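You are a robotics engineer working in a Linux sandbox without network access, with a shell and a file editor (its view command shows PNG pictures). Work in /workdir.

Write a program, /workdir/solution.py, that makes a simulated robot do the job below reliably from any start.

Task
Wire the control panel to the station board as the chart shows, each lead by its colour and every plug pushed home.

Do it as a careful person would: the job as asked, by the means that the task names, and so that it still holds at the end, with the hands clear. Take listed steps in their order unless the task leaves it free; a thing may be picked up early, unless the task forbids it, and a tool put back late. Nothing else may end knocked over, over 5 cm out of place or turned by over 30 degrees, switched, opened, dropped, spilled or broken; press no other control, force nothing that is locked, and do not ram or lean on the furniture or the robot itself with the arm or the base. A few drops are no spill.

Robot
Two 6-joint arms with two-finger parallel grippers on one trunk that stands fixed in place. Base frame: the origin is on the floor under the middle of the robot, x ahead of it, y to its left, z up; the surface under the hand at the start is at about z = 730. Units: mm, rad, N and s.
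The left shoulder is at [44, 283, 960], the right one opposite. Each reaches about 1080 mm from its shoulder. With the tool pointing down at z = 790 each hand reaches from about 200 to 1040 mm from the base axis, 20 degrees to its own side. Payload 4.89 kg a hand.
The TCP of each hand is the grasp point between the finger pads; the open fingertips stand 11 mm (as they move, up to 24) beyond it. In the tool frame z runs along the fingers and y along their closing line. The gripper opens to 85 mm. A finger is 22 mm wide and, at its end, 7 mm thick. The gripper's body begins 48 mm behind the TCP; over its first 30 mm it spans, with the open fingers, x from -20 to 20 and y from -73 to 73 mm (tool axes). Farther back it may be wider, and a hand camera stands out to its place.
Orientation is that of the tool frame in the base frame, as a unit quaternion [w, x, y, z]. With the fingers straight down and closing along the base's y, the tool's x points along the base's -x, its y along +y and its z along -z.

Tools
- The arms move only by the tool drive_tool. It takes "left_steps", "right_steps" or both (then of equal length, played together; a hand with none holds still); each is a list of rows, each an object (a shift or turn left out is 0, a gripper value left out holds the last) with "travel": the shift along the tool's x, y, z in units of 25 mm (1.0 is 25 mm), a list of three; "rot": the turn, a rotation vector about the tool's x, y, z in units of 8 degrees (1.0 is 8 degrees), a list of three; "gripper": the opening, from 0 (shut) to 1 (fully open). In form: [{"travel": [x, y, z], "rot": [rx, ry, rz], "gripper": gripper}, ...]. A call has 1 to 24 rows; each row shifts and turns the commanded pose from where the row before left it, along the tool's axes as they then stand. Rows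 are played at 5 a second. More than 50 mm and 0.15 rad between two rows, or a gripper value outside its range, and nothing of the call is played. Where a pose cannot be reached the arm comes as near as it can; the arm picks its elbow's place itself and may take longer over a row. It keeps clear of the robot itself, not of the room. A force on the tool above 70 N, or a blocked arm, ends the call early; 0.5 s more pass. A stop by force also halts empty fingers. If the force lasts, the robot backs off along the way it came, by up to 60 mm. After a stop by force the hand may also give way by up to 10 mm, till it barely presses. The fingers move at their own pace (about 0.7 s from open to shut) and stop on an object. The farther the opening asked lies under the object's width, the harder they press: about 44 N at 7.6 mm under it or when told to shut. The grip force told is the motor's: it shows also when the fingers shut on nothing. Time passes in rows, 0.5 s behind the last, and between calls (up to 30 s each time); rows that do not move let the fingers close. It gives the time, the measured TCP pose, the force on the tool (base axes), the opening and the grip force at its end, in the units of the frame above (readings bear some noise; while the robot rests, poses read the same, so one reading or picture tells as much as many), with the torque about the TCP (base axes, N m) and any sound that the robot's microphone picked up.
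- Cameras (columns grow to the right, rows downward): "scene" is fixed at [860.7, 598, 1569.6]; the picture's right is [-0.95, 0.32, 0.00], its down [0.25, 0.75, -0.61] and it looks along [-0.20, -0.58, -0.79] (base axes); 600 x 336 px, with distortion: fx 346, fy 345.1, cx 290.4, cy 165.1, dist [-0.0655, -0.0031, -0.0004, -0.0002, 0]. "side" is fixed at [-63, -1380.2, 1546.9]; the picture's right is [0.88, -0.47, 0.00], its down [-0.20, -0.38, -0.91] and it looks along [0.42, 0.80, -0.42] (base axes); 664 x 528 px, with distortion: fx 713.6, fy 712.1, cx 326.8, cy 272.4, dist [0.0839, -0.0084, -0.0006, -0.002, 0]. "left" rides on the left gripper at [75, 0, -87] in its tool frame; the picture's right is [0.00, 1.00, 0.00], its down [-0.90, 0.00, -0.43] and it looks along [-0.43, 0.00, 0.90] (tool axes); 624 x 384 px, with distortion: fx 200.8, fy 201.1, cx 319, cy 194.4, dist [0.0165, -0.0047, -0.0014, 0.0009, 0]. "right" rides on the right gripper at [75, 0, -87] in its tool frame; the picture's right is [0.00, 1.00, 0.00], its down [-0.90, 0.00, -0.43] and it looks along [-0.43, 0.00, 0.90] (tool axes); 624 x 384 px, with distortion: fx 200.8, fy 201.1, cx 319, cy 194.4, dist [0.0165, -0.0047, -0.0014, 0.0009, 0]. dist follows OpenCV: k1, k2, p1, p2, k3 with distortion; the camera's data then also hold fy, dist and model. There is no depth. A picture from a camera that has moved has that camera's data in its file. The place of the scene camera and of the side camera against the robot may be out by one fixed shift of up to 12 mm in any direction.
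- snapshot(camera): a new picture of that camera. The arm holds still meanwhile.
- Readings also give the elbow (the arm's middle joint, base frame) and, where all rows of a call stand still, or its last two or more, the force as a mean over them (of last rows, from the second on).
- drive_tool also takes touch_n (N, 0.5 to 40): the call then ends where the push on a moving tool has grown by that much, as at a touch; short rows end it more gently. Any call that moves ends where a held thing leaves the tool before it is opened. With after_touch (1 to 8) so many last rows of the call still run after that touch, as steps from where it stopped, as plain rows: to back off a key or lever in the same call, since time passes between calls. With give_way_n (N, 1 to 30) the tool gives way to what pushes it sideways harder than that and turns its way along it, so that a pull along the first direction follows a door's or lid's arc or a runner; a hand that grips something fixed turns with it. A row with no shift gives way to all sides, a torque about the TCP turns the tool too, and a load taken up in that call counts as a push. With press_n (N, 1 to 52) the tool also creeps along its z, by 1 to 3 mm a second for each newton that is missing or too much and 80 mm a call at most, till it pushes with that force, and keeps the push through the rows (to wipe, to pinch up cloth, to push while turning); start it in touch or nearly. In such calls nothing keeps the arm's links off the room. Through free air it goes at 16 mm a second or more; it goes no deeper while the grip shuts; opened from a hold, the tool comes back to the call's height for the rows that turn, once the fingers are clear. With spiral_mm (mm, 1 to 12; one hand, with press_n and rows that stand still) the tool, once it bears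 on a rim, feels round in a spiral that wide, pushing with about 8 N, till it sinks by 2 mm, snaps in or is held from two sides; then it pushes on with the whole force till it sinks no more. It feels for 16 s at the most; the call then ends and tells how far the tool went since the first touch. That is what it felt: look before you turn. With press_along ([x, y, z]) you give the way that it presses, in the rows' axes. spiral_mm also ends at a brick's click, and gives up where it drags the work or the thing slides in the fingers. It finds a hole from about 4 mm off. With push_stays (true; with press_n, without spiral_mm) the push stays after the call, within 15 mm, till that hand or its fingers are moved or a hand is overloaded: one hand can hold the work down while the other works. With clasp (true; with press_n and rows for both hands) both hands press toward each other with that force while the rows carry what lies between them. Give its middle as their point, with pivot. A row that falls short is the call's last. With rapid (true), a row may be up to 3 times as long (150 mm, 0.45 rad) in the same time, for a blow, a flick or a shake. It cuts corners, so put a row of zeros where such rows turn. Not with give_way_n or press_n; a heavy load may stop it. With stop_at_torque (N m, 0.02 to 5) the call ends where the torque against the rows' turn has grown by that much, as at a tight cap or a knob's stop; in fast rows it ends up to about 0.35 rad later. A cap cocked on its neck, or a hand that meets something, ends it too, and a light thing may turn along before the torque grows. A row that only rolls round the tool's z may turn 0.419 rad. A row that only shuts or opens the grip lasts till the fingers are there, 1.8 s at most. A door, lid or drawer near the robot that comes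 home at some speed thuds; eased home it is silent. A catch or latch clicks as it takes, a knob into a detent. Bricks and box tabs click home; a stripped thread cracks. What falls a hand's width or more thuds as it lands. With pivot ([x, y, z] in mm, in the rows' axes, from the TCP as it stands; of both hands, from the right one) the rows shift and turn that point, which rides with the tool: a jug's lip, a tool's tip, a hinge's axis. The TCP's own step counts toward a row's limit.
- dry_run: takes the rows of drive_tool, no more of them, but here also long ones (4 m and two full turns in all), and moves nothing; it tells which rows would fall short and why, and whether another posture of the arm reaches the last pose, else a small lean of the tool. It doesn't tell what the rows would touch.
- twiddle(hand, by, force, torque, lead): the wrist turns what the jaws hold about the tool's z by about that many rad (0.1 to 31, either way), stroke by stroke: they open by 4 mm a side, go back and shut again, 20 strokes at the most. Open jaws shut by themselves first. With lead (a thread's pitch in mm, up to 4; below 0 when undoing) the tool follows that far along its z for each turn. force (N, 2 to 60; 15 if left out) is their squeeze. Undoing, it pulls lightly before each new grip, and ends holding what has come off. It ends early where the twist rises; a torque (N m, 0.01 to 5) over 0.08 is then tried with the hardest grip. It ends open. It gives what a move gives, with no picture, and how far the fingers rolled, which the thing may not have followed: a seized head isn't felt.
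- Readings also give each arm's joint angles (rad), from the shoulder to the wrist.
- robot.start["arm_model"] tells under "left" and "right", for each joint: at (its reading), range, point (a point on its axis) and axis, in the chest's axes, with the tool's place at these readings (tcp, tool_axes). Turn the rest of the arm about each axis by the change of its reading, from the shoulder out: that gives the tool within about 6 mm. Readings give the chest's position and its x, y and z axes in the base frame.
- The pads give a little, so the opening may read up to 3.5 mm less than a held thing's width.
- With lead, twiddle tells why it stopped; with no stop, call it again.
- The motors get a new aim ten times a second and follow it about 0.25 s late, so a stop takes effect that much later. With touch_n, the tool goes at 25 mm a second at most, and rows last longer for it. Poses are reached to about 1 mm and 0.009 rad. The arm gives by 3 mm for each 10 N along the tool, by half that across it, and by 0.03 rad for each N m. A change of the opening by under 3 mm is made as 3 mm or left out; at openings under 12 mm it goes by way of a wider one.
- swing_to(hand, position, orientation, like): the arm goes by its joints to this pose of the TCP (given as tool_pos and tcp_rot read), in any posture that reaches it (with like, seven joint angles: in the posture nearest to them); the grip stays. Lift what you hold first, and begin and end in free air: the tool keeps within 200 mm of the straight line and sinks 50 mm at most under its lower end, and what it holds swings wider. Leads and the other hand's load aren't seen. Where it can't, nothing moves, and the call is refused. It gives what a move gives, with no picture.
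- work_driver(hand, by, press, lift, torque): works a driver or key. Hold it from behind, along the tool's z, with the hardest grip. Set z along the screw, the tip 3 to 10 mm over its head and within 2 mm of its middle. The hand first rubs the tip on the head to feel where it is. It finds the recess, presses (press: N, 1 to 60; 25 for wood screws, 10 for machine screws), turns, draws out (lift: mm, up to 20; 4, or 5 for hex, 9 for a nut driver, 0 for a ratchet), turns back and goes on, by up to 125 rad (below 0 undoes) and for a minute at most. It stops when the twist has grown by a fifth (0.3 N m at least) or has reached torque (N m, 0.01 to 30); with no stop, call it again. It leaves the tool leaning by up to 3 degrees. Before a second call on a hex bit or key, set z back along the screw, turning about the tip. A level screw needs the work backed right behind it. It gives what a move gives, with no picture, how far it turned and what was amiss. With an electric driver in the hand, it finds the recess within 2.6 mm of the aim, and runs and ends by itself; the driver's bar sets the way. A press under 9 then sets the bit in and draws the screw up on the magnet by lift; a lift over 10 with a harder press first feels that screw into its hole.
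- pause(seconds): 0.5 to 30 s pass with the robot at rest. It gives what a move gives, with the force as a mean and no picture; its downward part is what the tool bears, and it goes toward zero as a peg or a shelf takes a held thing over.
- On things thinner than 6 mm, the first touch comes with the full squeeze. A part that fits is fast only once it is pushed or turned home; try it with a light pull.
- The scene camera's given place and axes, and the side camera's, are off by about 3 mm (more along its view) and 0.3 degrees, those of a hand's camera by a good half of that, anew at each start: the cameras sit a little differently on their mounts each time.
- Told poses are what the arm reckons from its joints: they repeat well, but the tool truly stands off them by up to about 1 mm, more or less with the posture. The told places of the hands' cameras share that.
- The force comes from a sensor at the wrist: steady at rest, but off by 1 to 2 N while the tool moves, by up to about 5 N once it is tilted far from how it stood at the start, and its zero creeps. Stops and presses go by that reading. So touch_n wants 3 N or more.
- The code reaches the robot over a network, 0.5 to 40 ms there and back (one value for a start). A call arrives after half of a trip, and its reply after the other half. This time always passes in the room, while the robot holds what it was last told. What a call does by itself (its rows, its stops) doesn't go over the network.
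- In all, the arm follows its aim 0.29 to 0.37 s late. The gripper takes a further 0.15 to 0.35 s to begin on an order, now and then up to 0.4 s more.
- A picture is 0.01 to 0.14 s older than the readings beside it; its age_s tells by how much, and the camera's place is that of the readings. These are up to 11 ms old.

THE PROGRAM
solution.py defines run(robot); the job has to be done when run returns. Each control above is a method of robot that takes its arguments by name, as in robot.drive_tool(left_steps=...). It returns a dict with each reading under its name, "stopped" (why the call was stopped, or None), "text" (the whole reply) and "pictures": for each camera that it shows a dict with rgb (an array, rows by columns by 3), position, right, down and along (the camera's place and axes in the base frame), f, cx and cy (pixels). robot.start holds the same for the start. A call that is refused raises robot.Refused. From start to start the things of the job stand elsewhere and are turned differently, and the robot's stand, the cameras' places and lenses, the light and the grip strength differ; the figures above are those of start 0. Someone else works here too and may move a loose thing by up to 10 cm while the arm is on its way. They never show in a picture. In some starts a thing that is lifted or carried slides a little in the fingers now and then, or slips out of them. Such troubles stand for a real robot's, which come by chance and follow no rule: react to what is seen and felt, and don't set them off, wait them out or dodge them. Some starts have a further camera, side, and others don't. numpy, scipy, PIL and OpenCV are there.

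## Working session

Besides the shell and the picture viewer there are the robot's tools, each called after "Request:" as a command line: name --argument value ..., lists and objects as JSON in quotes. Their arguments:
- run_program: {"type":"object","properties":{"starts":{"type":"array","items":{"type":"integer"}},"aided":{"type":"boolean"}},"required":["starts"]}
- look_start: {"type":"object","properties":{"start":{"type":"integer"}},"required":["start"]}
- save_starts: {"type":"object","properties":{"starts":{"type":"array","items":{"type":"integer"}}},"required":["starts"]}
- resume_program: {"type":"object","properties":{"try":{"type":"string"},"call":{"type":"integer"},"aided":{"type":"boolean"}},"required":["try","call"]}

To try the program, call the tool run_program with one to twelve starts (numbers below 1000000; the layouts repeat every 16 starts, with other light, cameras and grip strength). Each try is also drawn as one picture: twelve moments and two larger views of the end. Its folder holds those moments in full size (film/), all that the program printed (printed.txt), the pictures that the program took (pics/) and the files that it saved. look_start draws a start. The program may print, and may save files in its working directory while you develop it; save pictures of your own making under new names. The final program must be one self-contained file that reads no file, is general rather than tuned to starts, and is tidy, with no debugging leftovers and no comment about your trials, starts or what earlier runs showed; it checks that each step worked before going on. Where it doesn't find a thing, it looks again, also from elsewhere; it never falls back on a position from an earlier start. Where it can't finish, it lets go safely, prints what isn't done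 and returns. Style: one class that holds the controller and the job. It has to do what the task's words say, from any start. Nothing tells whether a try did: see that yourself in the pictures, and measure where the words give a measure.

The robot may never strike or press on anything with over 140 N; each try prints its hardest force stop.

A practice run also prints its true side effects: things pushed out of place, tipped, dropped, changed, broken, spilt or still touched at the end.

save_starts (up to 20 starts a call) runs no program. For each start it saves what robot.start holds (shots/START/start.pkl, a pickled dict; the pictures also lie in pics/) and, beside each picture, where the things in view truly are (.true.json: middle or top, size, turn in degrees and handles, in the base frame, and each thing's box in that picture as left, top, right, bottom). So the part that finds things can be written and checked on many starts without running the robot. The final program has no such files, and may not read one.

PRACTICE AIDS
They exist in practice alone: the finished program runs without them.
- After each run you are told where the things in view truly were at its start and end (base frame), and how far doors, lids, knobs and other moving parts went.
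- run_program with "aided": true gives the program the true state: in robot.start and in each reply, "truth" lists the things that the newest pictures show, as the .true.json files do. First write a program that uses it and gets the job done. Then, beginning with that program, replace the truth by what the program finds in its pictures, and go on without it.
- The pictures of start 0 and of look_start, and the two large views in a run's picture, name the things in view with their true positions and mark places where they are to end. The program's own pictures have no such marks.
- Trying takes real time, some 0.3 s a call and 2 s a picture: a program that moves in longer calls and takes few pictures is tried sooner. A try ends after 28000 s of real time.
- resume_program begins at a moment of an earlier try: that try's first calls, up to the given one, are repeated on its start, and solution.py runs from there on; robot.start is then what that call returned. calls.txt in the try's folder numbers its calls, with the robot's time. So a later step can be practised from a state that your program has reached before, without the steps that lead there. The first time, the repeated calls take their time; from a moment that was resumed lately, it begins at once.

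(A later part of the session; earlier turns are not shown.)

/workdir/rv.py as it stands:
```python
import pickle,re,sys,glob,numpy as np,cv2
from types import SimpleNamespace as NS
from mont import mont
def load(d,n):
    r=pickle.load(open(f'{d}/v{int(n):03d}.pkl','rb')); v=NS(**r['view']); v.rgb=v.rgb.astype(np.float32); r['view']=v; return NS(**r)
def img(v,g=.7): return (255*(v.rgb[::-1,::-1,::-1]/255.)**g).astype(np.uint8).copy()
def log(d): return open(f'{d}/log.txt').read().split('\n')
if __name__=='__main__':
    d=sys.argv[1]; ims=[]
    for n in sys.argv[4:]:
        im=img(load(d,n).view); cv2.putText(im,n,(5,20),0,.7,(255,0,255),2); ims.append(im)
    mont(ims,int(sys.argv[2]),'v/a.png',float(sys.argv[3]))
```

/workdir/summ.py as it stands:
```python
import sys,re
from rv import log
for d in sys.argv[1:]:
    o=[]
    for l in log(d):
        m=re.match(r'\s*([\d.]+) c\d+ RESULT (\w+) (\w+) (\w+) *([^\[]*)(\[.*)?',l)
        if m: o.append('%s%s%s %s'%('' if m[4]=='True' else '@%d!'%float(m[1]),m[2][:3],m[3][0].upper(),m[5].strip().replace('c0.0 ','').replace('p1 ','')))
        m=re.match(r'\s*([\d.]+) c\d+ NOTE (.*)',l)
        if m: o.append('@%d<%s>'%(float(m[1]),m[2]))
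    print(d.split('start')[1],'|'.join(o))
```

```bash
cd /workdir && sed -n 312,680p main.py
```

```text
def read_chart(view, box):
    """The chart's rows: the ink of the panel's word, the lead's hue (None for black), the ink of the board's letter."""
    points = grid(view.place + box.normal * 330, UP, box.left, np.arange(120, -330, -0.7), np.arange(400, -400, -0.7))
    colours, seen = sample(view, points)
    paper = cv2.morphologyEx(cv2.GaussianBlur(colours, (0, 0), 2), cv2.MORPH_CLOSE, np.ones((61, 61)))
    tint = colours / np.maximum(paper, 1)
    ink = np.clip(1 - tint.min(-1), 0, 1) * seen * (hsv(paper)[1] < 0.25)
    _, labels, outlines, _ = cv2.connectedComponentsWithStats((ink > 0.3).astype(np.uint8))
    bars = [(y + h / 2, x + w / 2, w, k) for k, (x, y, w, h, area) in enumerate(outlines)
            if k and w > 120 and 4.5 < w / h < 12 and 0.3 < area / (w * h) < 0.75]
    bars = sorted(max(([bar for bar in bars if abs(bar[1] - x) < 0.15 * w and abs(bar[2] / w - 1) < 0.15]
                       for _, x, w, _ in bars), key=len, default=[]))
    if len(bars) != LEADS:
        return None
    ends = [(x + side * w / 2, y) for y, x, w, _ in bars for side in (-1, 1)]
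    square = [(400 + side * 120, 50 + 45 * k) for k in range(LEADS) for side in (-1, 1)]
    sheet = cv2.warpPerspective(ink, cv2.findHomography(np.float32(ends), np.float32(square))[0], (800, 300))
    rows = []
    for k, bar in enumerate(bars):
        band = sheet[28 + 45 * k:73 + 45 * k]
        body = (labels == bar[3]) & (ink >= np.median(ink[labels == bar[3]]))
        hue, saturation, value = np.ravel(hsv(np.median(tint[body], 0)[None, None]))
        rows.append(SimpleNamespace(word=first_writing(band[:, 274::-1])[:, ::-1], letter=first_writing(band[:, 526:]),
                                    hue=None if value < 0.4 and saturation < 0.45 else float(hue)))
    return rows


def first_writing(band):
    """The first run of writing in a band of ink, less what reaches in from the rows above and below."""
    labels, _ = ndimage.label(band > 0.3)
    middle = labels[len(band) // 3:2 * len(band) // 3]
    band = band * cv2.dilate(np.isin(labels, middle[middle > 0]).astype(np.uint8), np.ones((5, 5)))
    columns = np.flatnonzero((band > 0.3).sum(0) > 1)
    last = columns[np.diff(columns, append=10 ** 6) > 17]
    return band[:, :last[0] + 3] if len(last) else band


def glyph(ink, size):
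    """A piece of writing, cut to its outline and scaled to a standard size, as a unit vector."""
    strong = ink > 0.4 * np.percentile(ink, 99)
    rows, columns = np.flatnonzero(strong.sum(1) > 1), np.flatnonzero(strong.sum(0) > 1)
    if len(rows) < 4 or len(columns) < 2:
        return np.zeros(size[0] * size[1])
    cut = cv2.resize(ink[rows[0]:rows[-1] + 1, columns[0]:columns[-1] + 1], size, interpolation=cv2.INTER_AREA)
    cut = cv2.GaussianBlur(cut, (0, 0), 1.0).ravel()
    cut -= cut.mean()
    return cut / max(np.linalg.norm(cut), 1e-6)


def match_writing(inks, readings, size):
    """For each ink, the label that shows the same, and by how much that beats swapping any two."""
    wanted = np.array([glyph(ink, size) for ink in inks])
    scores = np.mean([wanted @ np.array([glyph(ink, size) for ink in labels]).T for labels in readings], 0)
    rows, columns = linear_sum_assignment(-scores)
    own, crossed = scores[rows, columns], scores[:, columns]
    margin = own[:, None] + own[None] - crossed - crossed.T
    return columns, margin[~np.eye(len(rows), dtype=bool)].min()


# ---------------------------------------------------------------- leads and plugs

def lead_maps(view, points, on_table, hues, step):
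    """For each lead, how strongly each point shows its colour, and where that can be told at all."""
    colours, seen = sample(view, points)
    seen &= on_table
    colours = cv2.GaussianBlur(colours * grey_gains(colours, seen), (0, 0), 0.6 / step)
    hue, saturation, value = hsv(colours)
    bare = seen & (saturation < 0.2)
    for _ in range(3):
        weight = bare.astype(np.float32) + 1e-3
        ground = cv2.GaussianBlur(value * weight, (0, 0), 12 / step) / cv2.GaussianBlur(weight, (0, 0), 12 / step)
        bare &= value > 0.85 * ground
    ground = np.maximum(ground, 0.05)
    vivid = saturation * ramp(value * saturation / ground, 0.08, 0.17) * seen
    maps = [None if own is None else vivid * ramp(hue_gap(hue, own), 24, 14) for own in hues]
    coloured = ramp(np.max([layer for layer in maps if layer is not None], 0), 0.2, 0.35)
    dark = ramp(value / ground, 0.8, -0.1) * (1 - cv2.dilate(coloured, disk(3 / step))) * seen
    return [dark if layer is None else layer for layer in maps], seen


def plug_outline(offsets, yaw, slant):
    """Signed distances of points from a lying plug's body, as a slanting view shows it, and from its tail."""
    axis, side = heading(yaw)[:2], heading(yaw + np.pi / 2)[:2]
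    normals = np.array([axis, side, np.array([-slant[1], slant[0]]) / max(np.hypot(*slant), 1e-6)])
    half = np.abs(normals @ np.array([axis * PLUG_LENGTH, side * PLUG_WIDTH, slant * PLUG_WIDTH]).T).sum(1) / 2
    body = (np.abs(offsets @ normals.T) - np.maximum(half, 1)).max(-1)
    behind = -offsets @ axis
    tail = np.maximum(np.abs(offsets @ side) - np.interp(behind, [22, 25], [3.5, 2]), np.abs(behind - 20) - 14)
    return body, tail


def find_plugs(eye, points, layer, unknown, step):
    """The plugs in one lead's map, best first: middle, heading of the pin, and how badly each fits."""
    core = disk(13 / step).astype(np.float32)
    fill = cv2.filter2D(np.minimum(layer, 0.55), -1, core / core.sum())
    plugs = []
    for _ in range(4):
        peak = np.unravel_index(np.argmax(fill), fill.shape)
        if fill[peak] < 0.27:
            break
        distance = np.linalg.norm(points - points[peak], axis=-1)
        spot = np.average(points[distance < 14], 0, fill[distance < 14] ** 6)
        near = distance < 42
        level = max(np.percentile(layer[distance < 7], 60), 0.2)
        offsets, shown, weight = (points[near] - spot)[:, :2], ramp(layer[near] / level, 0.35, 0.8), 1 - unknown[near]
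        slant = (spot - eye)[:2] / (eye[2] - spot[2])

        def residual(pose):
            return (ramp(np.minimum(*plug_outline(offsets - pose[:2], pose[2], slant)), 1.8, -1.2) - shown) * weight

        guess = min(([0, 0, yaw] for yaw in np.radians(np.arange(0, 360, 15))),
                    key=lambda pose: np.sum(residual(pose) ** 2))
        pose = min((least_squares(residual, np.add(guess, [0, 0, turn]), x_scale=[1, 1, 0.08], max_nfev=25)
                    for turn in (0, np.pi)), key=lambda fit: fit.cost).x
        body, tail = plug_outline(offsets - pose[:2], pose[2], slant)
        inside, around, cord = [np.sum((shown * weight)[where]) / max(np.sum(weight[where]), 1e-6) for where in
                                (body < -1, (body > 2) & (body < 7) & (tail > 3), (tail < 0) & (body > 2))]
        in_view = np.sum(weight[body < 0]) * step ** 2 / (PLUG_LENGTH * PLUG_WIDTH)
        misfit = 1 - inside + around + 0.3 * (1 - cord) + 0.5 * max(0.9 - in_view, 0) + 2 * max(0.42 - level, 0)
        plug = SimpleNamespace(place=spot + np.r_[pose[:2], 0], yaw=wrap(pose[2]), misfit=misfit)
        fill[(distance < 12) | (np.linalg.norm(points - plug.place, axis=-1) < 20)] = 0
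        if misfit < 0.42:
            plugs.append(plug)
    return distinct(plugs)


def distinct(plugs):
    """The plugs, best first, less those that are a worse sighting of another."""
    plugs = sorted(plugs, key=lambda plug: plug.misfit)
    return [plug for k, plug in enumerate(plugs)
            if all(np.linalg.norm(plug.place - other.place) > 30 for other in plugs[:k])]


def plug_block(middle, yaw):
    """The room that a plug takes up, with its tail."""
    return make_block(middle - heading(yaw) * (PLUG_LENGTH / 2 + 8) - UP * PLUG_WIDTH / 2, yaw,
                      PLUG_WIDTH, PLUG_LENGTH + 8, PLUG_WIDTH)


# ---------------------------------------------------------------- the controller and the job

class Wiring:
    def __init__(self, robot):
        self.robot = robot
        self.state = robot.start
        self.aim = {hand: np.zeros(6) for hand in HANDS}
        self.aim = {hand: self.measured(hand) for hand in HANDS}
        chest, axes = np.array(self.state['chest position']), np.array(self.state['chest axes'])
        self.column = {hand: chest + np.array(self.state['arm_model'][hand]['point'][0]) @ axes for hand in HANDS}
        self.table_z = dict.fromkeys(HANDS, NOMINAL_TABLE)
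        self.sounds = []
        self.boxes = {}
        self.edges = None
        self.hues = []
        self.sockets = []

    # ------------------------------------------------------------ moving and looking

    def measured(self, hand):
        w, x, y, z = self.state[hand + '_tcp_rot']
        yaw, roll, lean = Rotation.from_matrix(Rotation.from_quat([x, y, z, w]).as_matrix() @ FINGERS_DOWN).as_euler('ZXY')
        return make_pose(self.state[hand + '_tool_pos'], self.aim[hand][3] + wrap(yaw - self.aim[hand][3]), roll, -lean)

    def width(self, hand):
        return self.state[hand + '_width']

    def drive(self, hand, rows, **options):
        """Play rows; tells whether they all ran."""
        for first in range(0, len(rows), 24):
            self.state = self.robot.drive_tool(**{hand + '_steps': rows[first:first + 24]}, **options)
            self.sounds += [line for line in self.state['text'].split('\n') if line.startswith('heard')]
            if self.state['stopped']:
                self.aim[hand] = self.measured(hand)
                return False
        return True

    def move(self, hand, *poses, opening=None, step=40.0, firm=False, **options):
        """Go through the poses in straight lines; tells whether the hand got to the last.

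        A firm move pushes on something, so the arm may give and stay short of its aim.
        """
        path = [self.aim[hand]]
        for pose in poses:
            change = pose - path[-1]
            count = int(max(np.linalg.norm(change[:3]) / step, np.linalg.norm(change[3:]) / 0.125)) + 1
            path += list(np.linspace(path[-1], pose, count + 1)[1:])
        rows = [{'travel': (axes_of(a).T @ (b - a)[:3] / 25).tolist(),
                 'rot': (Rotation.from_matrix(axes_of(a).T @ axes_of(b)).as_rotvec() / np.radians(8)).tolist()}
                for a, b in zip(path, path[1:] + path[-1:])]
        if opening is not None:
            rows[0]['gripper'] = opening / FULL_OPENING
        self.aim[hand] = path[-1]
        if not self.drive(hand, rows, **options):
            return False
        error = self.measured(hand) - path[-1]
        if not firm and (np.linalg.norm(error[:3]) > 4 or np.abs(error[3:]).max() > 0.06):
            self.aim[hand] = self.measured(hand)
            return False
        return True

    def set_opening(self, hand, opening):
        self.drive(hand, [{'gripper': opening / FULL_OPENING}])

    def travel(self, hand, pose, opening=None):
        """Go to a pose by way of a height that clears the boxes; after a stop, try again from higher up."""
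        for extra in (0, 40):
            height = self.table_z[hand] + HOVER + extra
            ends = [shifted(end, UP * (height - end[2])) for end in (self.aim[hand], pose) if end[2] < height - 5]
            if self.move(hand, *ends, pose, opening=opening):
                return True
        return False

    def feel(self, hand, shift, force, step=5.0):
        """Move straight till the hand meets that force; tells whether it met something."""
        start = self.aim[hand]
        if self.move(hand, shifted(start, shift), step=step, touch_n=force):
            return False
        self.aim[hand] = shifted(start, shift * ((self.measured(hand) - start)[:3] @ shift) / (shift @ shift))
        return True

    def force(self, hand):
        return np.array(self.state[hand + '_force'])

    def heard(self, sound, since=0):
        return any(sound in line for line in self.sounds[since:])

    def look(self, hand):
        pose = self.measured(hand)
        fingertip = pose[:3] + axes_of(pose) @ [11, 0, 12 if self.width(hand) > 80 else 25]
        return make_view(self.robot.snapshot(camera=hand)['pictures'][hand], fingertip)

    def wrist_bearing(self, hand, pose):
        """The distance of the wrist from the arm's column, and the heading of the arm that puts it there."""
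        x, y, _ = pose[:3] - axes_of(pose)[:, 2] * WRIST - self.column[hand]
        distance = max(np.hypot(x, y), 2 * WRIST_OFFSET)
        return distance, np.arctan2(y, x) + HANDS[hand] * np.arcsin(WRIST_OFFSET / distance)

    def reaches(self, hand, pose):
        return self.wrist_bearing(hand, pose)[0] < WRIST_REACH

    def within_turn(self, hand, pose):
        """The pose with its yaw as the wrist can take it."""
        bearing = self.wrist_bearing(hand, pose)[1]
        return make_pose(pose[:3], bearing + np.clip(wrap(pose[3] - bearing), -WRIST_TURN, WRIST_TURN), *pose[4:])

    def facing(self, box, back, left, height, lean=0.0):
        """A pose that faces a box, given from the middle of its foot; lean in degrees."""
        return make_pose(box.foot - box.normal * back + box.left * left + UP * height, box.yaw, 0.0, np.radians(lean))

    # ------------------------------------------------------------ the survey

    def survey(self):
        view = self.find_boxes()
        for hand in HANDS:
            self.feel_table(hand)
        if not self.place_boxes(view):
            self.find_boxes()
        for hand in HANDS:
            self.find_sockets(hand)
        self.follow_chart()

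    def find_boxes(self):
        """Look over the table till both boxes show; gives that view."""
        self.travel('right', make_pose([520, -430, self.table_z['right'] + 350]), FULL_OPENING)
        for x, y, height, lean in ((450, 150, 370, 25), (480, 30, 330, 30), (450, 300, 390, 25), (560, 150, 390, 25)):
            self.travel('left', make_pose([x, y, self.table_z['left'] + height], lean=np.radians(lean)), FULL_OPENING)
            view = self.look('left')
            if self.place_boxes(view):
                return view
        raise Unfinished('the panel and the board were not found')

    def place_boxes(self, view):
        """Give each hand the box on its side; tells whether the view shows both, side by side on the table."""
        table_z = np.mean(list(self.table_z.values()))
        panel, board = find_box(view, table_z, is_panel), find_box(view, table_z, is_wood)
        if panel is None or board is None:
            return False
        panel.name, board.name = 'panel', 'board'
        left, right = sorted([panel, board], key=lambda box: -box.foot[1])
        edges = find_table(view, left)
        if edges is None or not edges.right < (right.foot - left.foot) @ left.left < -(left.width + right.width) / 2 + 20:
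            return False
        self.boxes, self.edges = {'left': left, 'right': right}, edges
        return True

    def feel_table(self, hand):
        """Touch a bare spot of the table, to know its height as this arm reckons it."""
        self.travel(hand, self.lookout(hand), FULL_OPENING)
        points, on_table = self.table_grid(hand, self.aim[hand], 3.0)
        view = self.look(hand)
        colours, seen = sample(view, points)
        colours = colours * grey_gains(colours, seen)
        even = cv2.morphologyEx(colours.min(-1), cv2.MORPH_BLACKHAT, disk(9)) < 0.3 * colours.min(-1)
        bare = opened(is_grey(colours) & even & seen & on_table(view), 2)
        bare &= (points - self.boxes[hand].foot) @ self.boxes[hand].normal < -45
        room = ndimage.distance_transform_edt(np.pad(bare, 1))[1:-1, 1:-1]
        pose = make_pose(points[np.unravel_index(np.argmax(room), room.shape)], self.boxes[hand].yaw)
        pose[2] = self.table_z[hand] + FINGERTIP
        if self.travel(hand, shifted(pose, UP * 35), PLUG_WIDTH):
            if self.feel(hand, -UP * 65, 4.0, step=3.0) and abs(self.measured(hand)[2] - pose[2]) < 28:
                self.table_z[hand] = self.measured(hand)[2] - FINGERTIP
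        self.travel(hand, self.lookout(hand), FULL_OPENING)

    def find_sockets(self, hand):
        """Look at the front of this hand's box from two sides, and place its sockets and read their labels."""
        box = self.boxes[hand]
        for back, side, height in ((56, 45, 92), (70, 60, 105), (45, 30, 100)):
            views = []
            for left in (side, -side):
                self.travel(hand, self.facing(box, back, left * HANDS[hand], height, 55), FULL_OPENING)
                views.append(self.look(hand))
            found = locate_sockets(views, box)
            if found is not None:
                break
        else:
            raise Unfinished(f'the sockets of the {box.name} were not found')
        box.places, box.yaw = found
        box.normal, box.left = heading(box.yaw), heading(box.yaw + np.pi / 2)
        box.foot += box.normal * ((box.places[0] - box.foot) @ box.normal)
        box.labels = [read_labels(view, box, box.places, box.name == 'panel') for view in views]
        box.offsets = []
        self.travel(hand, self.lookout(hand))

    def follow_chart(self):
        """Read the chart, and list for each lead the socket that it takes on each box."""
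        box = self.boxes['left']
        for back, left, height in ((-20, -140, 330), (10, -110, 350), (40, -170, 320), (40, 0, 350), (60, -260, 380)):
            self.travel('left', self.facing(box, back, left, height, 60), FULL_OPENING)
            rows = read_chart(self.look('left'), box)
            if rows is None or sum(row.hue is None for row in rows) > 1:
                continue
            matches = {hand: match_writing([row.word for row in rows], own.labels, (64, 16)) if own.name == 'panel' else
                       match_writing([row.letter for row in rows], own.labels, (16, 16)) for hand, own in self.boxes.items()}
            if min(margin for _, margin in matches.values()) > 0.12:
                break
        else:
            raise Unfinished('the chart could not be read')
        self.hues = [row.hue for row in rows]
        self.sockets = [SimpleNamespace(lead=lead, hand=hand, box=self.boxes[hand], home=False, failures=0,
                                        place=self.boxes[hand].places[number])
                        for hand, (numbers, _) in matches.items() for lead, number in enumerate(numbers)]

    # ------------------------------------------------------------ what lies on the table

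    def lookout(self, hand):
        """The pose from which a hand sees its half of the table."""
        box = self.boxes['left']
        edge = self.edges.left if hand == 'left' else self.edges.right
        return self.facing(box, 110, edge - HANDS[hand] * 160, 230)

    def to_edge(self, points):
        """How far inside the table's front and side edges the points lie."""
        box = self.boxes['left']
        ahead, left = (points - box.foot) @ box.normal, (points - box.foot) @ box.left
        return np.minimum(ahead - self.edges.front, np.minimum(self.edges.left - left, left - self.edges.right))

    def fixtures(self):
        """The boxes, and the plugs that are in them."""
        return list(self.boxes.values()) + [plug_block(socket.place - socket.box.normal * PLUG_LENGTH / 2, socket.box.yaw)
                                            for socket in self.sockets if socket.home]

    def table_grid(self, hand, pose, step, reach=(-200, 140, 310)):
        """Points at the height of a lying plug's middle around a pose, and a test for those that show the table."""
        origin = np.r_[pose[:2], self.table_z[hand] + PLUG_WIDTH / 2]
        points = grid(origin, heading(pose[3]), heading(pose[3] + np.pi / 2),
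                      np.arange(reach[1], reach[0], -step), np.arange(reach[2], -reach[2], -step))
```

Request:
run_program --starts '[36,37,38,39,40,41,42,43,44,45,46,47]'

```text
start 36: the program ran to its end; ended at 400 s after 241 calls; force stops 0; side effects: none; picture: runs/012_start36/film.png
truly, at the start (base frame, mm): red lead middle [794.0, -79.0, 733.0]; red plug middle [822.0, 213.0, 737.0], turned -5.0 degrees; red plug middle [834.0, -375.0, 737.0], turned -38.0 degrees; black lead middle [667.0, 72.0, 733.0]; black plug middle [647.0, 373.0, 737.0], turned -32.0 degrees; black plug middle [686.0, -228.0, 737.0], turned -124.0 degrees; blue lead middle [850.0, 83.0, 733.0]; blue plug middle [849.0, 385.0, 737.0], turned -119.0 degrees; blue plug middle [849.0, -218.0, 737.0], turned -112.0 degrees; green lead middle [725.0, 9.0, 733.0]; green plug middle [735.0, 310.0, 737.0], turned -70.0 degrees; green plug middle [713.0, -292.0, 737.0], turned -157.0 degrees; yellow lead middle [808.0, -27.0, 733.0]; yellow plug middle [794.0, 269.0, 737.0], turned -28.0 degrees; yellow plug middle [779.0, -325.0, 737.0], turned -177.0 degrees
truly, at the end (base frame, mm): red lead middle [769.0, 88.0, 741.0]; red plug middle [892.0, 293.0, 760.0], turned -142.0 degrees; red plug middle [892.0, -70.0, 760.0], turned -170.0 degrees; black lead middle [745.0, 114.0, 744.0]; black plug middle [892.0, 247.0, 760.0], turned -157.0 degrees; black plug middle [892.0, -15.0, 760.0], turned -50.0 degrees; blue lead middle [768.0, 20.0, 740.0]; blue plug middle [892.0, 200.0, 761.0], turned -169.0 degrees; blue plug middle [892.0, -180.0, 760.0], turned -161.0 degrees; green lead middle [766.0, -30.0, 747.0]; green plug middle [892.0, 153.0, 760.0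], turned 168.0 degrees; green plug middle [892.0, -235.0, 761.0], turned 0.0 degrees; yellow lead middle [757.0, 4.0, 741.0]; yellow plug middle [892.0, 106.0, 760.0], turned 41.0 degrees; yellow plug middle [892.0, -125.0, 760.0], turned -55.0 degrees
home 10 fails 0 t 399.6 sounds []

start 37: the program ran to its end; ended at 445 s after 270 calls; force stops 0; side effects: none; picture: runs/012_start37/film.png
truly, at the start (base frame, mm): red lead middle [619.0, 164.0, 733.0]; red plug middle [630.0, 465.0, 737.0], turned -63.0 degrees; red plug middle [606.0, -137.0, 737.0], turned -58.0 degrees; black lead middle [505.0, 113.0, 733.0]; black plug middle [504.0, 414.0, 737.0], turned -36.0 degrees; black plug middle [503.0, -188.0, 737.0], turned -127.0 degrees; blue lead middle [729.0, 199.0, 733.0]; blue plug middle [750.0, 499.0, 737.0], turned -136.0 degrees; blue plug middle [705.0, -102.0, 737.0], turned -96.0 degrees; green lead middle [558.0, 49.0, 733.0]; green plug middle [578.0, 349.0, 737.0], turned -40.0 degrees; green plug middle [536.0, -252.0, 737.0], turned -131.0 degrees; yellow lead middle [672.0, 24.0, 733.0]; yellow plug middle [646.0, 324.0, 737.0], turned -32.0 degrees; yellow plug middle [696.0, -276.0, 737.0], turned -108.0 degrees
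truly, at the end (base frame, mm): red lead middle [611.0, 210.0, 743.0]; red plug middle [742.0, 394.0, 760.0], turned -176.0 degrees; red plug middle [742.0, 30.0, 760.0], turned -92.0 degrees; black lead middle [594.0, 218.0, 745.0]; black plug middle [742.0, 347.0, 760.0], turned -31.0 degrees; black plug middle [742.0, 85.0, 760.0], turned 0.0 degrees; blue lead middle [632.0, 133.0, 742.0]; blue plug middle [742.0, 300.0, 760.0], turned -51.0 degrees; blue plug middle [742.0, -80.0, 760.0], turned 80.0 degrees; green lead middle [616.0, 58.0, 744.0]; green plug middle [742.0, 253.0, 760.0], turned 176.0 degrees; green plug middle [742.0, -135.0, 760.0], turned -7.0 degrees; yellow lead middle [636.0, 96.0, 740.0]; yellow plug middle [742.0, 206.0, 760.0], turned -4.0 degrees; yellow plug middle [742.0, -25.0, 760.0], turned 5.0 degrees
home 10 fails 2 t 444.8 sounds []

start 38: the program ran to its end; ended at 431 s after 264 calls; force stops 0; side effects: none; picture: runs/012_start38/film.png
truly, at the start (base frame, mm): red lead middle [710.0, 94.0, 733.0]; red plug middle [759.0, 391.0, 737.0], turned -73.0 degrees; red plug middle [662.0, -203.0, 737.0], turned -69.0 degrees; black lead middle [621.0, 264.0, 733.0]; black plug middle [661.0, 563.0, 737.0], turned -119.0 degrees; black plug middle [569.0, -32.0, 737.0], turned -105.0 degrees; blue lead middle [726.0, 189.0, 734.0]; blue plug middle [678.0, 483.0, 737.0], turned -158.0 degrees; blue plug middle [751.0, -103.0, 737.0], turned -35.0 degrees; green lead middle [576.0, 138.0, 733.0]; green plug middle [547.0, 438.0, 737.0], turned 14.0 degrees; green plug middle [602.0, -162.0, 737.0], turned -105.0 degrees; yellow lead middle [689.0, 160.0, 733.0]; yellow plug middle [703.0,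 457.0, 737.0], turned -49.0 degrees; yellow plug middle [662.0, -139.0, 737.0], turned -118.0 degrees
truly, at the end (base frame, mm): red lead middle [677.0, 233.0, 740.0]; red plug middle [792.0, 444.0, 760.0], turned 88.0 degrees; red plug middle [792.0, 80.0, 760.0], turned -63.0 degrees; black lead middle [645.0, 271.0, 742.0]; black plug middle [792.0, 397.0, 760.0], turned 148.0 degrees; black plug middle [792.0, 135.0, 760.0], turned 146.0 degrees; blue lead middle [668.0, 169.0, 741.0]; blue plug middle [792.0, 350.0, 761.0], turned 162.0 degrees; blue plug middle [792.0, -30.0, 760.0], turned 149.0 degrees; green lead middle [679.0, 131.0, 746.0]; green plug middle [792.0, 303.0, 760.0], turned 77.0 degrees; green plug middle [792.0, -85.0, 760.0], turned 167.0 degrees; yellow lead middle [650.0, 135.0, 742.0]; yellow plug middle [792.0, 256.0, 760.0], turned 47.0 degrees; yellow plug middle [792.0, 25.0, 760.0], turned -167.0 degrees
home 10 fails 2 t 431.3 sounds []

start 39: the program ran to its end; ended at 426 s after 258 calls; force stops 0; side effects: none; picture: runs/012_start39/film.png
truly, at the start (base frame, mm): red lead middle [610.0, 223.0, 733.0]; red plug middle [596.0, 524.0, 737.0], turned -58.0 degrees; red plug middle [622.0, -78.0, 737.0], turned -53.0 degrees; black lead middle [498.0, 161.0, 733.0]; black plug middle [500.0, 463.0, 737.0], turned -36.0 degrees; black plug middle [494.0, -140.0, 737.0], turned -128.0 degrees; blue lead middle [685.0, 185.0, 734.0]; blue plug middle [705.0, 484.0, 737.0], turned 143.0 degrees; blue plug middle [683.0, -113.0, 737.0], turned -160.0 degrees; green lead middle [555.0, 135.0, 733.0]; green plug middle [554.0, 437.0, 737.0], turned -36.0 degrees; green plug middle [554.0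, -166.0, 737.0], turned -127.0 degrees; yellow lead middle [695.0, 126.0, 733.0]; yellow plug middle [659.0, 422.0, 737.0], turned -132.0 degrees; yellow plug middle [736.0, -171.0, 737.0], turned -146.0 degrees
truly, at the end (base frame, mm): red lead middle [612.0, 261.0, 740.0]; red plug middle [742.0, 444.0, 760.0], turned 17.0 degrees; red plug middle [742.0, 80.0, 760.0], turned -79.0 degrees; black lead middle [595.0, 256.0, 742.0]; black plug middle [742.0, 397.0, 760.0], turned 156.0 degrees; black plug middle [742.0, 135.0, 760.0], turned -116.0 degrees; blue lead middle [679.0, 158.0, 742.0]; blue plug middle [742.0, 350.0, 760.0], turned 96.0 degrees; blue plug middle [742.0, -30.0, 761.0], turned -9.0 degrees; green lead middle [616.0, 110.0, 744.0]; green plug middle [742.0, 303.0, 760.0], turned -178.0 degrees; green plug middle [742.0, -85.0, 761.0], turned -9.0 degrees; yellow lead middle [654.0, 107.0, 741.0]; yellow plug middle [742.0, 257.0, 760.0], turned -46.0 degrees; yellow plug middle [741.0, 25.0, 761.0], turned -16.0 degrees
home 10 fails 1 t 426.2 sounds []

start 40: the program ran to its end; ended at 455 s after 275 calls; force stops 0; side effects: none; picture: runs/012_start40/film.png
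truly, at the start (base frame, mm): red lead middle [725.0, -10.0, 733.0]; red plug middle [659.0, 281.0, 737.0], turned -19.0 degrees; red plug middle [775.0, -306.0, 737.0], turned -85.0 degrees; black lead middle [586.0, 143.0, 733.0]; black plug middle [590.0, 444.0, 737.0], turned -12.0 degrees; black plug middle [576.0, -158.0, 737.0], turned 86.0 degrees; blue lead middle [768.0, 85.0, 733.0]; blue plug middle [763.0, 386.0, 737.0], turned -122.0 degrees; blue plug middle [769.0, -216.0, 737.0], turned -105.0 degrees; green lead middle [603.0, 2.0, 733.0]; green plug middle [625.0, 303.0, 737.0], turned -30.0 degrees; green plug middle [577.0, -298.0, 737.0], turned -163.0 degrees; yellow lead middle [681.0, 93.0, 733.0]; yellow plug middle [679.0, 388.0, 737.0], turned -8.0 degrees; yellow plug middle [718.0, -201.0, 737.0], turned -143.0 degrees
truly, at the end (base frame, mm): red lead middle [676.0, 133.0, 741.0]; red plug middle [792.0, 343.0, 760.0], turned -97.0 degrees; red plug middle [792.0, -20.0, 760.0], turned 92.0 degrees; black lead middle [645.0, 160.0, 743.0]; black plug middle [792.0, 297.0, 760.0], turned 112.0 degrees; black plug middle [792.0, 35.0, 760.0], turned -106.0 degrees; blue lead middle [742.0, 99.0, 739.0]; blue plug middle [792.0, 250.0, 761.0], turned 101.0 degrees; blue plug middle [792.0, -129.0, 760.0], turned 94.0 degrees; green lead middle [668.0, 13.0, 741.0]; green plug middle [792.0, 203.0, 760.0], turned 31.0 degrees; green plug middle [792.0, -185.0, 760.0], turned -11.0 degrees; yellow lead middle [654.0, 79.0, 740.0]; yellow plug middle [792.0, 156.0, 760.0], turned 142.0 degrees; yellow plug middle [792.0, -75.0, 760.0], turned -141.0 degrees
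home 10 fails 1 t 455.3 sounds []

start 41: the program ran to its end; ended at 446 s after 268 calls; force stops 0; side effects: none; picture: runs/012_start41/film.png
truly, at the start (base frame, mm): red lead middle [664.0, 89.0, 733.0]; red plug middle [664.0, 390.0, 737.0], turned -61.0 degrees; red plug middle [662.0, -212.0, 737.0], turned -56.0 degrees; black lead middle [554.0, 23.0, 733.0]; black plug middle [550.0, 325.0, 737.0], turned -35.0 degrees; black plug middle [556.0, -278.0, 737.0], turned -127.0 degrees; blue lead middle [735.0, 51.0, 734.0]; blue plug middle [728.0, 350.0, 737.0], turned -160.0 degrees; blue plug middle [750.0, -248.0, 737.0], turned -149.0 degrees; green lead middle [622.0, 178.0, 733.0]; green plug middle [651.0, 478.0, 737.0], turned -42.0 degrees; green plug middle [591.0, -121.0, 737.0], turned -133.0 degrees; yellow lead middle [752.0, 193.0, 733.0]; yellow plug middle [741.0, 493.0, 737.0], turned -177.0 degrees; yellow plug middle [794.0, -103.0, 737.0], turned -155.0 degrees
truly, at the end (base frame, mm): red lead middle [691.0, 179.0, 744.0]; red plug middle [792.0, 394.0, 760.0], turned -21.0 degrees; red plug middle [792.0, 30.0, 760.0], turned -140.0 degrees; black lead middle [646.0, 206.0, 741.0]; black plug middle [792.0, 347.0, 760.0], turned -62.0 degrees; black plug middle [792.0, 85.0, 760.0], turned -28.0 degrees; blue lead middle [684.0, 87.0, 740.0]; blue plug middle [792.0, 300.0, 760.0], turned 30.0 degrees; blue plug middle [792.0, -80.0, 761.0], turned -7.0 degrees; green lead middle [666.0, 62.0, 745.0]; green plug middle [792.0, 253.0, 760.0], turned -29.0 degrees; green plug middle [791.0, -135.0, 761.0], turned 3.0 degrees; yellow lead middle [728.0, 130.0, 737.0]; yellow plug middle [791.0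, 206.0, 761.0], turned 172.0 degrees; yellow plug middle [787.0, -101.0, 738.0], turned -144.0 degrees
Not done: the yellow lead is not home in the board
home 9 fails 5 t 445.6 sounds []

start 42: the program ran to its end; ended at 423 s after 250 calls; force stops 0; side effects: none; picture: runs/012_start42/film.png
truly, at the start (base frame, mm): red lead middle [667.0, 55.0, 733.0]; red plug middle [668.0, 356.0, 737.0], turned -61.0 degrees; red plug middle [664.0, -247.0, 737.0], turned -56.0 degrees; black lead middle [548.0, 70.0, 733.0]; black plug middle [541.0, 371.0, 737.0], turned -35.0 degrees; black plug middle [552.0, -231.0, 737.0], turned -126.0 degrees; blue lead middle [684.0, -16.0, 733.0]; blue plug middle [680.0, 285.0, 737.0], turned -131.0 degrees; blue plug middle [685.0, -317.0, 737.0], turned -91.0 degrees; green lead middle [711.0, 124.0, 733.0]; green plug middle [706.0, 426.0, 737.0], turned -35.0 degrees; green plug middle [714.0, -177.0, 737.0], turned -127.0 degrees; yellow lead middle [740.0, -20.0, 733.0]; yellow plug middle [762.0, 281.0, 737.0], turned -41.0 degrees; yellow plug middle [716.0, -320.0, 737.0], turned -117.0 degrees
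truly, at the end (base frame, mm): red lead middle [661.0, 163.0, 742.0]; red plug middle [792.0, 344.0, 760.0], turned 156.0 degrees; red plug middle [792.0, -20.0, 760.0], turned 177.0 degrees; black lead middle [644.0, 169.0, 743.0]; black plug middle [792.0, 297.0, 760.0], turned 19.0 degrees; black plug middle [792.0, 35.0, 760.0], turned 17.0 degrees; blue lead middle [668.0, 58.0, 741.0]; blue plug middle [792.0, 250.0, 760.0], turned -30.0 degrees; blue plug middle [792.0, -130.0, 760.0], turned -43.0 degrees; green lead middle [675.0, 28.0, 740.0]; green plug middle [792.0, 203.0, 760.0], turned -119.0 degrees; green plug middle [792.0, -185.0, 760.0], turned -138.0 degrees; yellow lead middle [646.0, 52.0, 741.0]; yellow plug middle [792.0, 156.0, 760.0], turned 87.0 degrees; yellow plug middle [792.0, -75.0, 760.0], turned -66.0 degrees
home 10 fails 0 t 422.8 sounds []

start 43: the program ran to its end; ended at 463 s after 284 calls; force stops 0; side effects: none; picture: runs/012_start43/film.png
truly, at the start (base frame, mm): red lead middle [643.0, -14.0, 737.0]; red plug middle [739.0, 268.0, 737.0], turned 159.0 degrees; red plug middle [609.0, -311.0, 737.0], turned -5.0 degrees; black lead middle [562.0, 142.0, 733.0]; black plug middle [609.0, 440.0, 737.0], turned -45.0 degrees; black plug middle [512.0, -155.0, 737.0], turned -136.0 degrees; blue lead middle [706.0, 119.0, 733.0]; blue plug middle [690.0, 420.0, 737.0], turned 152.0 degrees; blue plug middle [729.0, -180.0, 737.0], turned 159.0 degrees; green lead middle [655.0, 166.0, 733.0]; green plug middle [643.0, 466.0, 737.0], turned -42.0 degrees; green plug middle [668.0, -134.0, 737.0], turned -112.0 degrees; yellow lead middle [629.0, 59.0, 733.0]; yellow plug middle [675.0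, 356.0, 737.0], turned -106.0 degrees; yellow plug middle [599.0, -241.0, 737.0], turned -5.0 degrees
truly, at the end (base frame, mm): red lead middle [617.0, 75.0, 741.0]; red plug middle [741.0, 289.0, 737.0], turned 143.0 degrees; red plug middle [742.0, -20.0, 760.0], turned 90.0 degrees; black lead middle [594.0, 165.0, 741.0]; black plug middle [742.0, 297.0, 759.0], turned -3.0 degrees; black plug middle [742.0, 35.0, 760.0], turned 180.0 degrees; blue lead middle [697.0, 63.0, 736.0]; blue plug middle [742.0, 250.0, 760.0], turned 160.0 degrees; blue plug middle [736.0, -214.0, 737.0], turned -180.0 degrees; green lead middle [618.0, 17.0, 741.0]; green plug middle [742.0, 203.0, 760.0], turned -42.0 degrees; green plug middle [742.0, -185.0, 761.0], turned 0.0 degrees; yellow lead middle [592.0, 47.0, 741.0]; yellow plug middle [742.0, 156.0, 760.0], turned 72.0 degrees; yellow plug middle [742.0, -75.0, 760.0], turned 97.0 degrees
Not done: the red lead is not home in the panel
Not done: the blue lead is not home in the board
home 8 fails 8 t 462.6 sounds []

start 44: the program ran to its end; ended at 464 s after 276 calls; force stops 0; side effects: none; picture: runs/012_start44/film.png
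truly, at the start (base frame, mm): red lead middle [666.0, -75.0, 733.0]; red plug middle [693.0, 225.0, 737.0], turned 57.0 degrees; red plug middle [635.0, -375.0, 737.0], turned 7.0 degrees; black lead middle [630.0, 67.0, 733.0]; black plug middle [614.0, 368.0, 737.0], turned -38.0 degrees; black plug middle [643.0, -234.0, 737.0], turned -99.0 degrees; blue lead middle [737.0, -24.0, 734.0]; blue plug middle [801.0, 265.0, 737.0], turned -102.0 degrees; blue plug middle [706.0, -318.0, 737.0], turned -157.0 degrees; green lead middle [702.0, 108.0, 733.0]; green plug middle [715.0, 409.0, 737.0], turned -32.0 degrees; green plug middle [685.0, -193.0, 737.0], turned -140.0 degrees; yellow lead middle [767.0, 37.0, 733.0]; yellow plug middle [792.0, 334.0, 737.0], turned -15.0 degrees; yellow plug middle [732.0, -259.0, 737.0], turned -135.0 degrees
truly, at the end (base frame, mm): red lead middle [711.0, 111.0, 741.0]; red plug middle [842.0, 294.0, 760.0], turned 75.0 degrees; red plug middle [842.0, -70.0, 760.0], turned -151.0 degrees; black lead middle [695.0, 109.0, 742.0]; black plug middle [842.0, 247.0, 760.0], turned 159.0 degrees; black plug middle [842.0, -15.0, 760.0], turned -175.0 degrees; blue lead middle [743.0, -22.0, 742.0]; blue plug middle [842.0, 200.0, 760.0], turned 89.0 degrees; blue plug middle [842.0, -180.0, 760.0], turned 26.0 degrees; green lead middle [718.0, -40.0, 742.0]; green plug middle [842.0, 153.0, 760.0], turned 45.0 degrees; green plug middle [842.0, -235.0, 760.0], turned -80.0 degrees; yellow lead middle [775.0, -9.0, 740.0]; yellow plug middle [842.0, 106.0, 760.0], turned 146.0 degrees; yellow plug middle [842.0, -125.0, 760.0], turned -88.0 degrees
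home 10 fails 2 t 463.5 sounds []

start 45: the program ran to its end; ended at 433 s after 274 calls; force stops 0; side effects: none; picture: runs/012_start45/film.png
truly, at the start (base frame, mm): red lead middle [694.0, 214.0, 733.0]; red plug middle [704.0, 516.0, 737.0], turned -52.0 degrees; red plug middle [682.0, -87.0, 737.0], turned -64.0 degrees; black lead middle [594.0, 179.0, 733.0]; black plug middle [621.0, 479.0, 737.0], turned -41.0 degrees; black plug middle [566.0, -121.0, 737.0], turned 157.0 degrees; blue lead middle [757.0, 113.0, 733.0]; blue plug middle [753.0, 414.0, 737.0], turned -131.0 degrees; blue plug middle [758.0, -189.0, 737.0], turned -91.0 degrees; green lead middle [629.0, 30.0, 733.0]; green plug middle [590.0, 328.0, 737.0], turned -82.0 degrees; green plug middle [658.0, -267.0, 737.0], turned -73.0 degrees; yellow lead middle [656.0, 58.0, 733.0]; yellow plug middle [689.0, 357.0, 737.0], turned -20.0 degrees; yellow plug middle [598.0, -237.0, 737.0], turned 165.0 degrees
truly, at the end (base frame, mm): red lead middle [663.0, 213.0, 741.0]; red plug middle [792.0, 394.0, 760.0], turned 3.0 degrees; red plug middle [792.0, 30.0, 760.0], turned 168.0 degrees; black lead middle [645.0, 205.0, 743.0]; black plug middle [792.0, 347.0, 760.0], turned 143.0 degrees; black plug middle [792.0, 85.0, 760.0], turned -175.0 degrees; blue lead middle [666.0, 106.0, 740.0]; blue plug middle [792.0, 300.0, 759.0], turned 22.0 degrees; blue plug middle [792.0, -80.0, 761.0], turned 69.0 degrees; green lead middle [666.0, 60.0, 743.0]; green plug middle [792.0, 253.0, 761.0], turned 177.0 degrees; green plug middle [792.0, -135.0, 760.0], turned 124.0 degrees; yellow lead middle [643.0, 76.0, 742.0]; yellow plug middle [792.0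, 206.0, 759.0], turned -1.0 degrees; yellow plug middle [792.0, -25.0, 760.0], turned -26.0 degrees
home 10 fails 3 t 433.2 sounds []

start 46: the program ran to its end; ended at 394 s after 246 calls; force stops 0; side effects: none; picture: runs/012_start46/film.png
truly, at the start (base frame, mm): red lead middle [660.0, 5.0, 733.0]; red plug middle [657.0, 306.0, 737.0], turned -47.0 degrees; red plug middle [660.0, -296.0, 737.0], turned -63.0 degrees; black lead middle [597.0, 127.0, 733.0]; black plug middle [633.0, 421.0, 737.0], turned -86.0 degrees; black plug middle [552.0, -167.0, 737.0], turned -150.0 degrees; blue lead middle [758.0, 33.0, 733.0]; blue plug middle [767.0, 334.0, 737.0], turned -133.0 degrees; blue plug middle [746.0, -268.0, 737.0], turned -94.0 degrees; green lead middle [595.0, 35.0, 734.0]; green plug middle [591.0, 333.0, 737.0], turned -139.0 degrees; green plug middle [568.0, -262.0, 737.0], turned -24.0 degrees; yellow lead middle [707.0, 113.0, 733.0]; yellow plug middle [730.0, 413.0, 737.0], turned -35.0 degrees; yellow plug middle [681.0, -187.0, 737.0], turned -125.0 degrees
truly, at the end (base frame, mm): red lead middle [662.0, 156.0, 740.0]; red plug middle [792.0, 344.0, 760.0], turned -46.0 degrees; red plug middle [792.0, -20.0, 760.0], turned -137.0 degrees; black lead middle [645.0, 160.0, 742.0]; black plug middle [792.0, 297.0, 760.0], turned -89.0 degrees; black plug middle [792.0, 35.0, 760.0], turned 170.0 degrees; blue lead middle [726.0, 58.0, 740.0]; blue plug middle [792.0, 250.0, 760.0], turned 89.0 degrees; blue plug middle [792.0, -130.0, 760.0], turned -110.0 degrees; green lead middle [666.0, 6.0, 744.0]; green plug middle [792.0, 203.0, 761.0], turned -176.0 degrees; green plug middle [792.0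, -185.0, 760.0], turned 178.0 degrees; yellow lead middle [665.0, 2.0, 739.0]; yellow plug middle [792.0, 156.0, 760.0], turned 98.0 degrees; yellow plug middle [792.0, -75.0, 760.0], turned -118.0 degrees
home 10 fails 0 t 394.2 sounds []

start 47: the program ran to its end; ended at 467 s after 290 calls; force stops 0; side effects: none; picture: runs/012_start47/film.png
truly, at the start (base frame, mm): red lead middle [597.0, 101.0, 733.0]; red plug middle [595.0, 402.0, 737.0], turned -49.0 degrees; red plug middle [598.0, -200.0, 737.0], turned -60.0 degrees; black lead middle [507.0, 87.0, 733.0]; black plug middle [496.0, 388.0, 737.0], turned -34.0 degrees; black plug middle [516.0, -214.0, 737.0], turned -125.0 degrees; blue lead middle [644.0, 18.0, 733.0]; blue plug middle [680.0, 310.0, 737.0], turned -158.0 degrees; blue plug middle [611.0, -276.0, 737.0], turned -127.0 degrees; green lead middle [569.0, -15.0, 733.0]; green plug middle [579.0, 286.0, 737.0], turned -33.0 degrees; green plug middle [557.0, -316.0, 737.0], turned -137.0 degrees; yellow lead middle [661.0, 31.0, 733.0]; yellow plug middle [627.0, 329.0, 737.0], turned -39.0 degrees; yellow plug middle [689.0, -268.0, 737.0], turned -128.0 degrees
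truly, at the end (base frame, mm): red lead middle [611.0, 159.0, 740.0]; red plug middle [742.0, 344.0, 760.0], turned -86.0 degrees; red plug middle [741.0, -20.0, 759.0], turned 171.0 degrees; black lead middle [594.0, 167.0, 742.0]; black plug middle [742.0, 297.0, 760.0], turned 68.0 degrees; black plug middle [742.0, 35.0, 760.0], turned 139.0 degrees; blue lead middle [626.0, 56.0, 740.0]; blue plug middle [742.0, 250.0, 760.0], turned -39.0 degrees; blue plug middle [742.0, -130.0, 760.0], turned 177.0 degrees; green lead middle [617.0, 11.0, 742.0]; green plug middle [742.0, 203.0, 760.0], turned -78.0 degrees; green plug middle [742.0, -185.0, 760.0], turned 95.0 degrees; yellow lead middle [672.0, 46.0, 739.0]; yellow plug middle [742.0, 156.0, 760.0], turned -29.0 degrees; yellow plug middle [742.0, -75.0, 760.0], turned 171.0 degrees
home 10 fails 3 t 466.9 sounds []
```

```bash
cd /workdir
cp main.py main_v1.py; python summ.py runs/012_start*
```

```text
36 bluB f13|yelP f11|greP f12|redB f19|redP c0.5 f12|bluP f13|yelB f17|blaP f14|blaB c1.6 f16|greB f12
37 bluB c0.8 f19|yelP c0.5 f13|bluP c0.5 f9|greP f17|redB p2 f18|@234!yelB takeX(w30)|yelB f22|redP f25|@333!blaP c0.0|blaP f21|blaB f14|greB p2 f14
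38 yelP c1.7 f9|redP c0.5 f13|@132!redB c7.8 SLIP takeX(w0)|bluB c0.2 f8|@185!redB c7.6 SLIP takeX(w0)|yelB c0.8 f15|bluP f25|greP f8|blaP f21|blaB c0.1 f18|greB f15|redB f17
39 yelP f10|bluP c0.4 f10|redB f14|bluB f27|yelB p2 f19|greP f18|@275!redP takeX(w30)|redP f7|greB p2 f24|blaB f15|blaP f14
40 @59!bluB c3.1 SLIP takeX(w0)|bluB c3.1 p3 f14|yelB f14|greP c0.7 p7 f12|redP f29|redB c0.4 f23|bluP c1.7 f11|yelP p2 f15|blaB c0.5 f18|blaP f12|greB p2 f8
41 @52!yelB nogrip|@62!yelB nogrip|bluP f14|redP c0.4 p2 f10|redB f12|yelP f22|@245!blaP c0.0|blaP f11|greP c0.5 f20|blaB f15|bluB f23|@393!yelB nogrip|greB f17|@437!yelB nogrip
42 yelP c1.5 p3 f16|bluP c0.5 f15|greB f8|greP p2 f13|redP f10|redB c0.5 f15|bluB f15|yelB f9|blaP p2 f7|blaB f21
43 yelP c0.5 f18|@93!redP c6.9 SLIP takeX(w0)|@113!redP c6.3 SLIP takeX(w0)|blaB f20|yelB c0.5 f8|greP c1.1 f14|@233!bluB nogrip|@243!bluB nogrip|redB f13|bluP f12|greB f23|@367!redP c6.0 SLIP takeX(w0)|@384!bluB c3.5 takeX(w21)|blaP f19|@433!redP c4.8 takeX(w21)|@452!bluB c3.5 SLIP takeX(w0)
44 yelP f16|bluP c1.6 f22|yelB f11|blaB c0.8 f10|greP c0.1 f11|bluB c1.1 f20|@281!greB c0.0|greB f17|redP f15|redB f14|@422!blaP p1X|blaP f11
45 yelP c0.5 p6 f12|bluP c0.4 f15|@132!greP nogrip|@144!greP nogrip|blaB p2 f8|redB f17|bluB c0.5 f16|@260!greB takeX(w30)|greB f11|yelB f17|redP f19|blaP f19|greP f22
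46 bluP c1.6 p3 f10|yelB f14|yelP f9|bluB f17|redP f18|redB f19|blaB f14|blaP p2 f19|greB f21|greP f11
47 @78!bluP p0X|bluP f8|yelP f12|greP c0.5 f14|redB c0.5 p4 f33|yelB f19|bluB f16|redP f17|greB f17|@377!blaB |@392!blaB takeX(w0)|blaP f9|blaB f16
```

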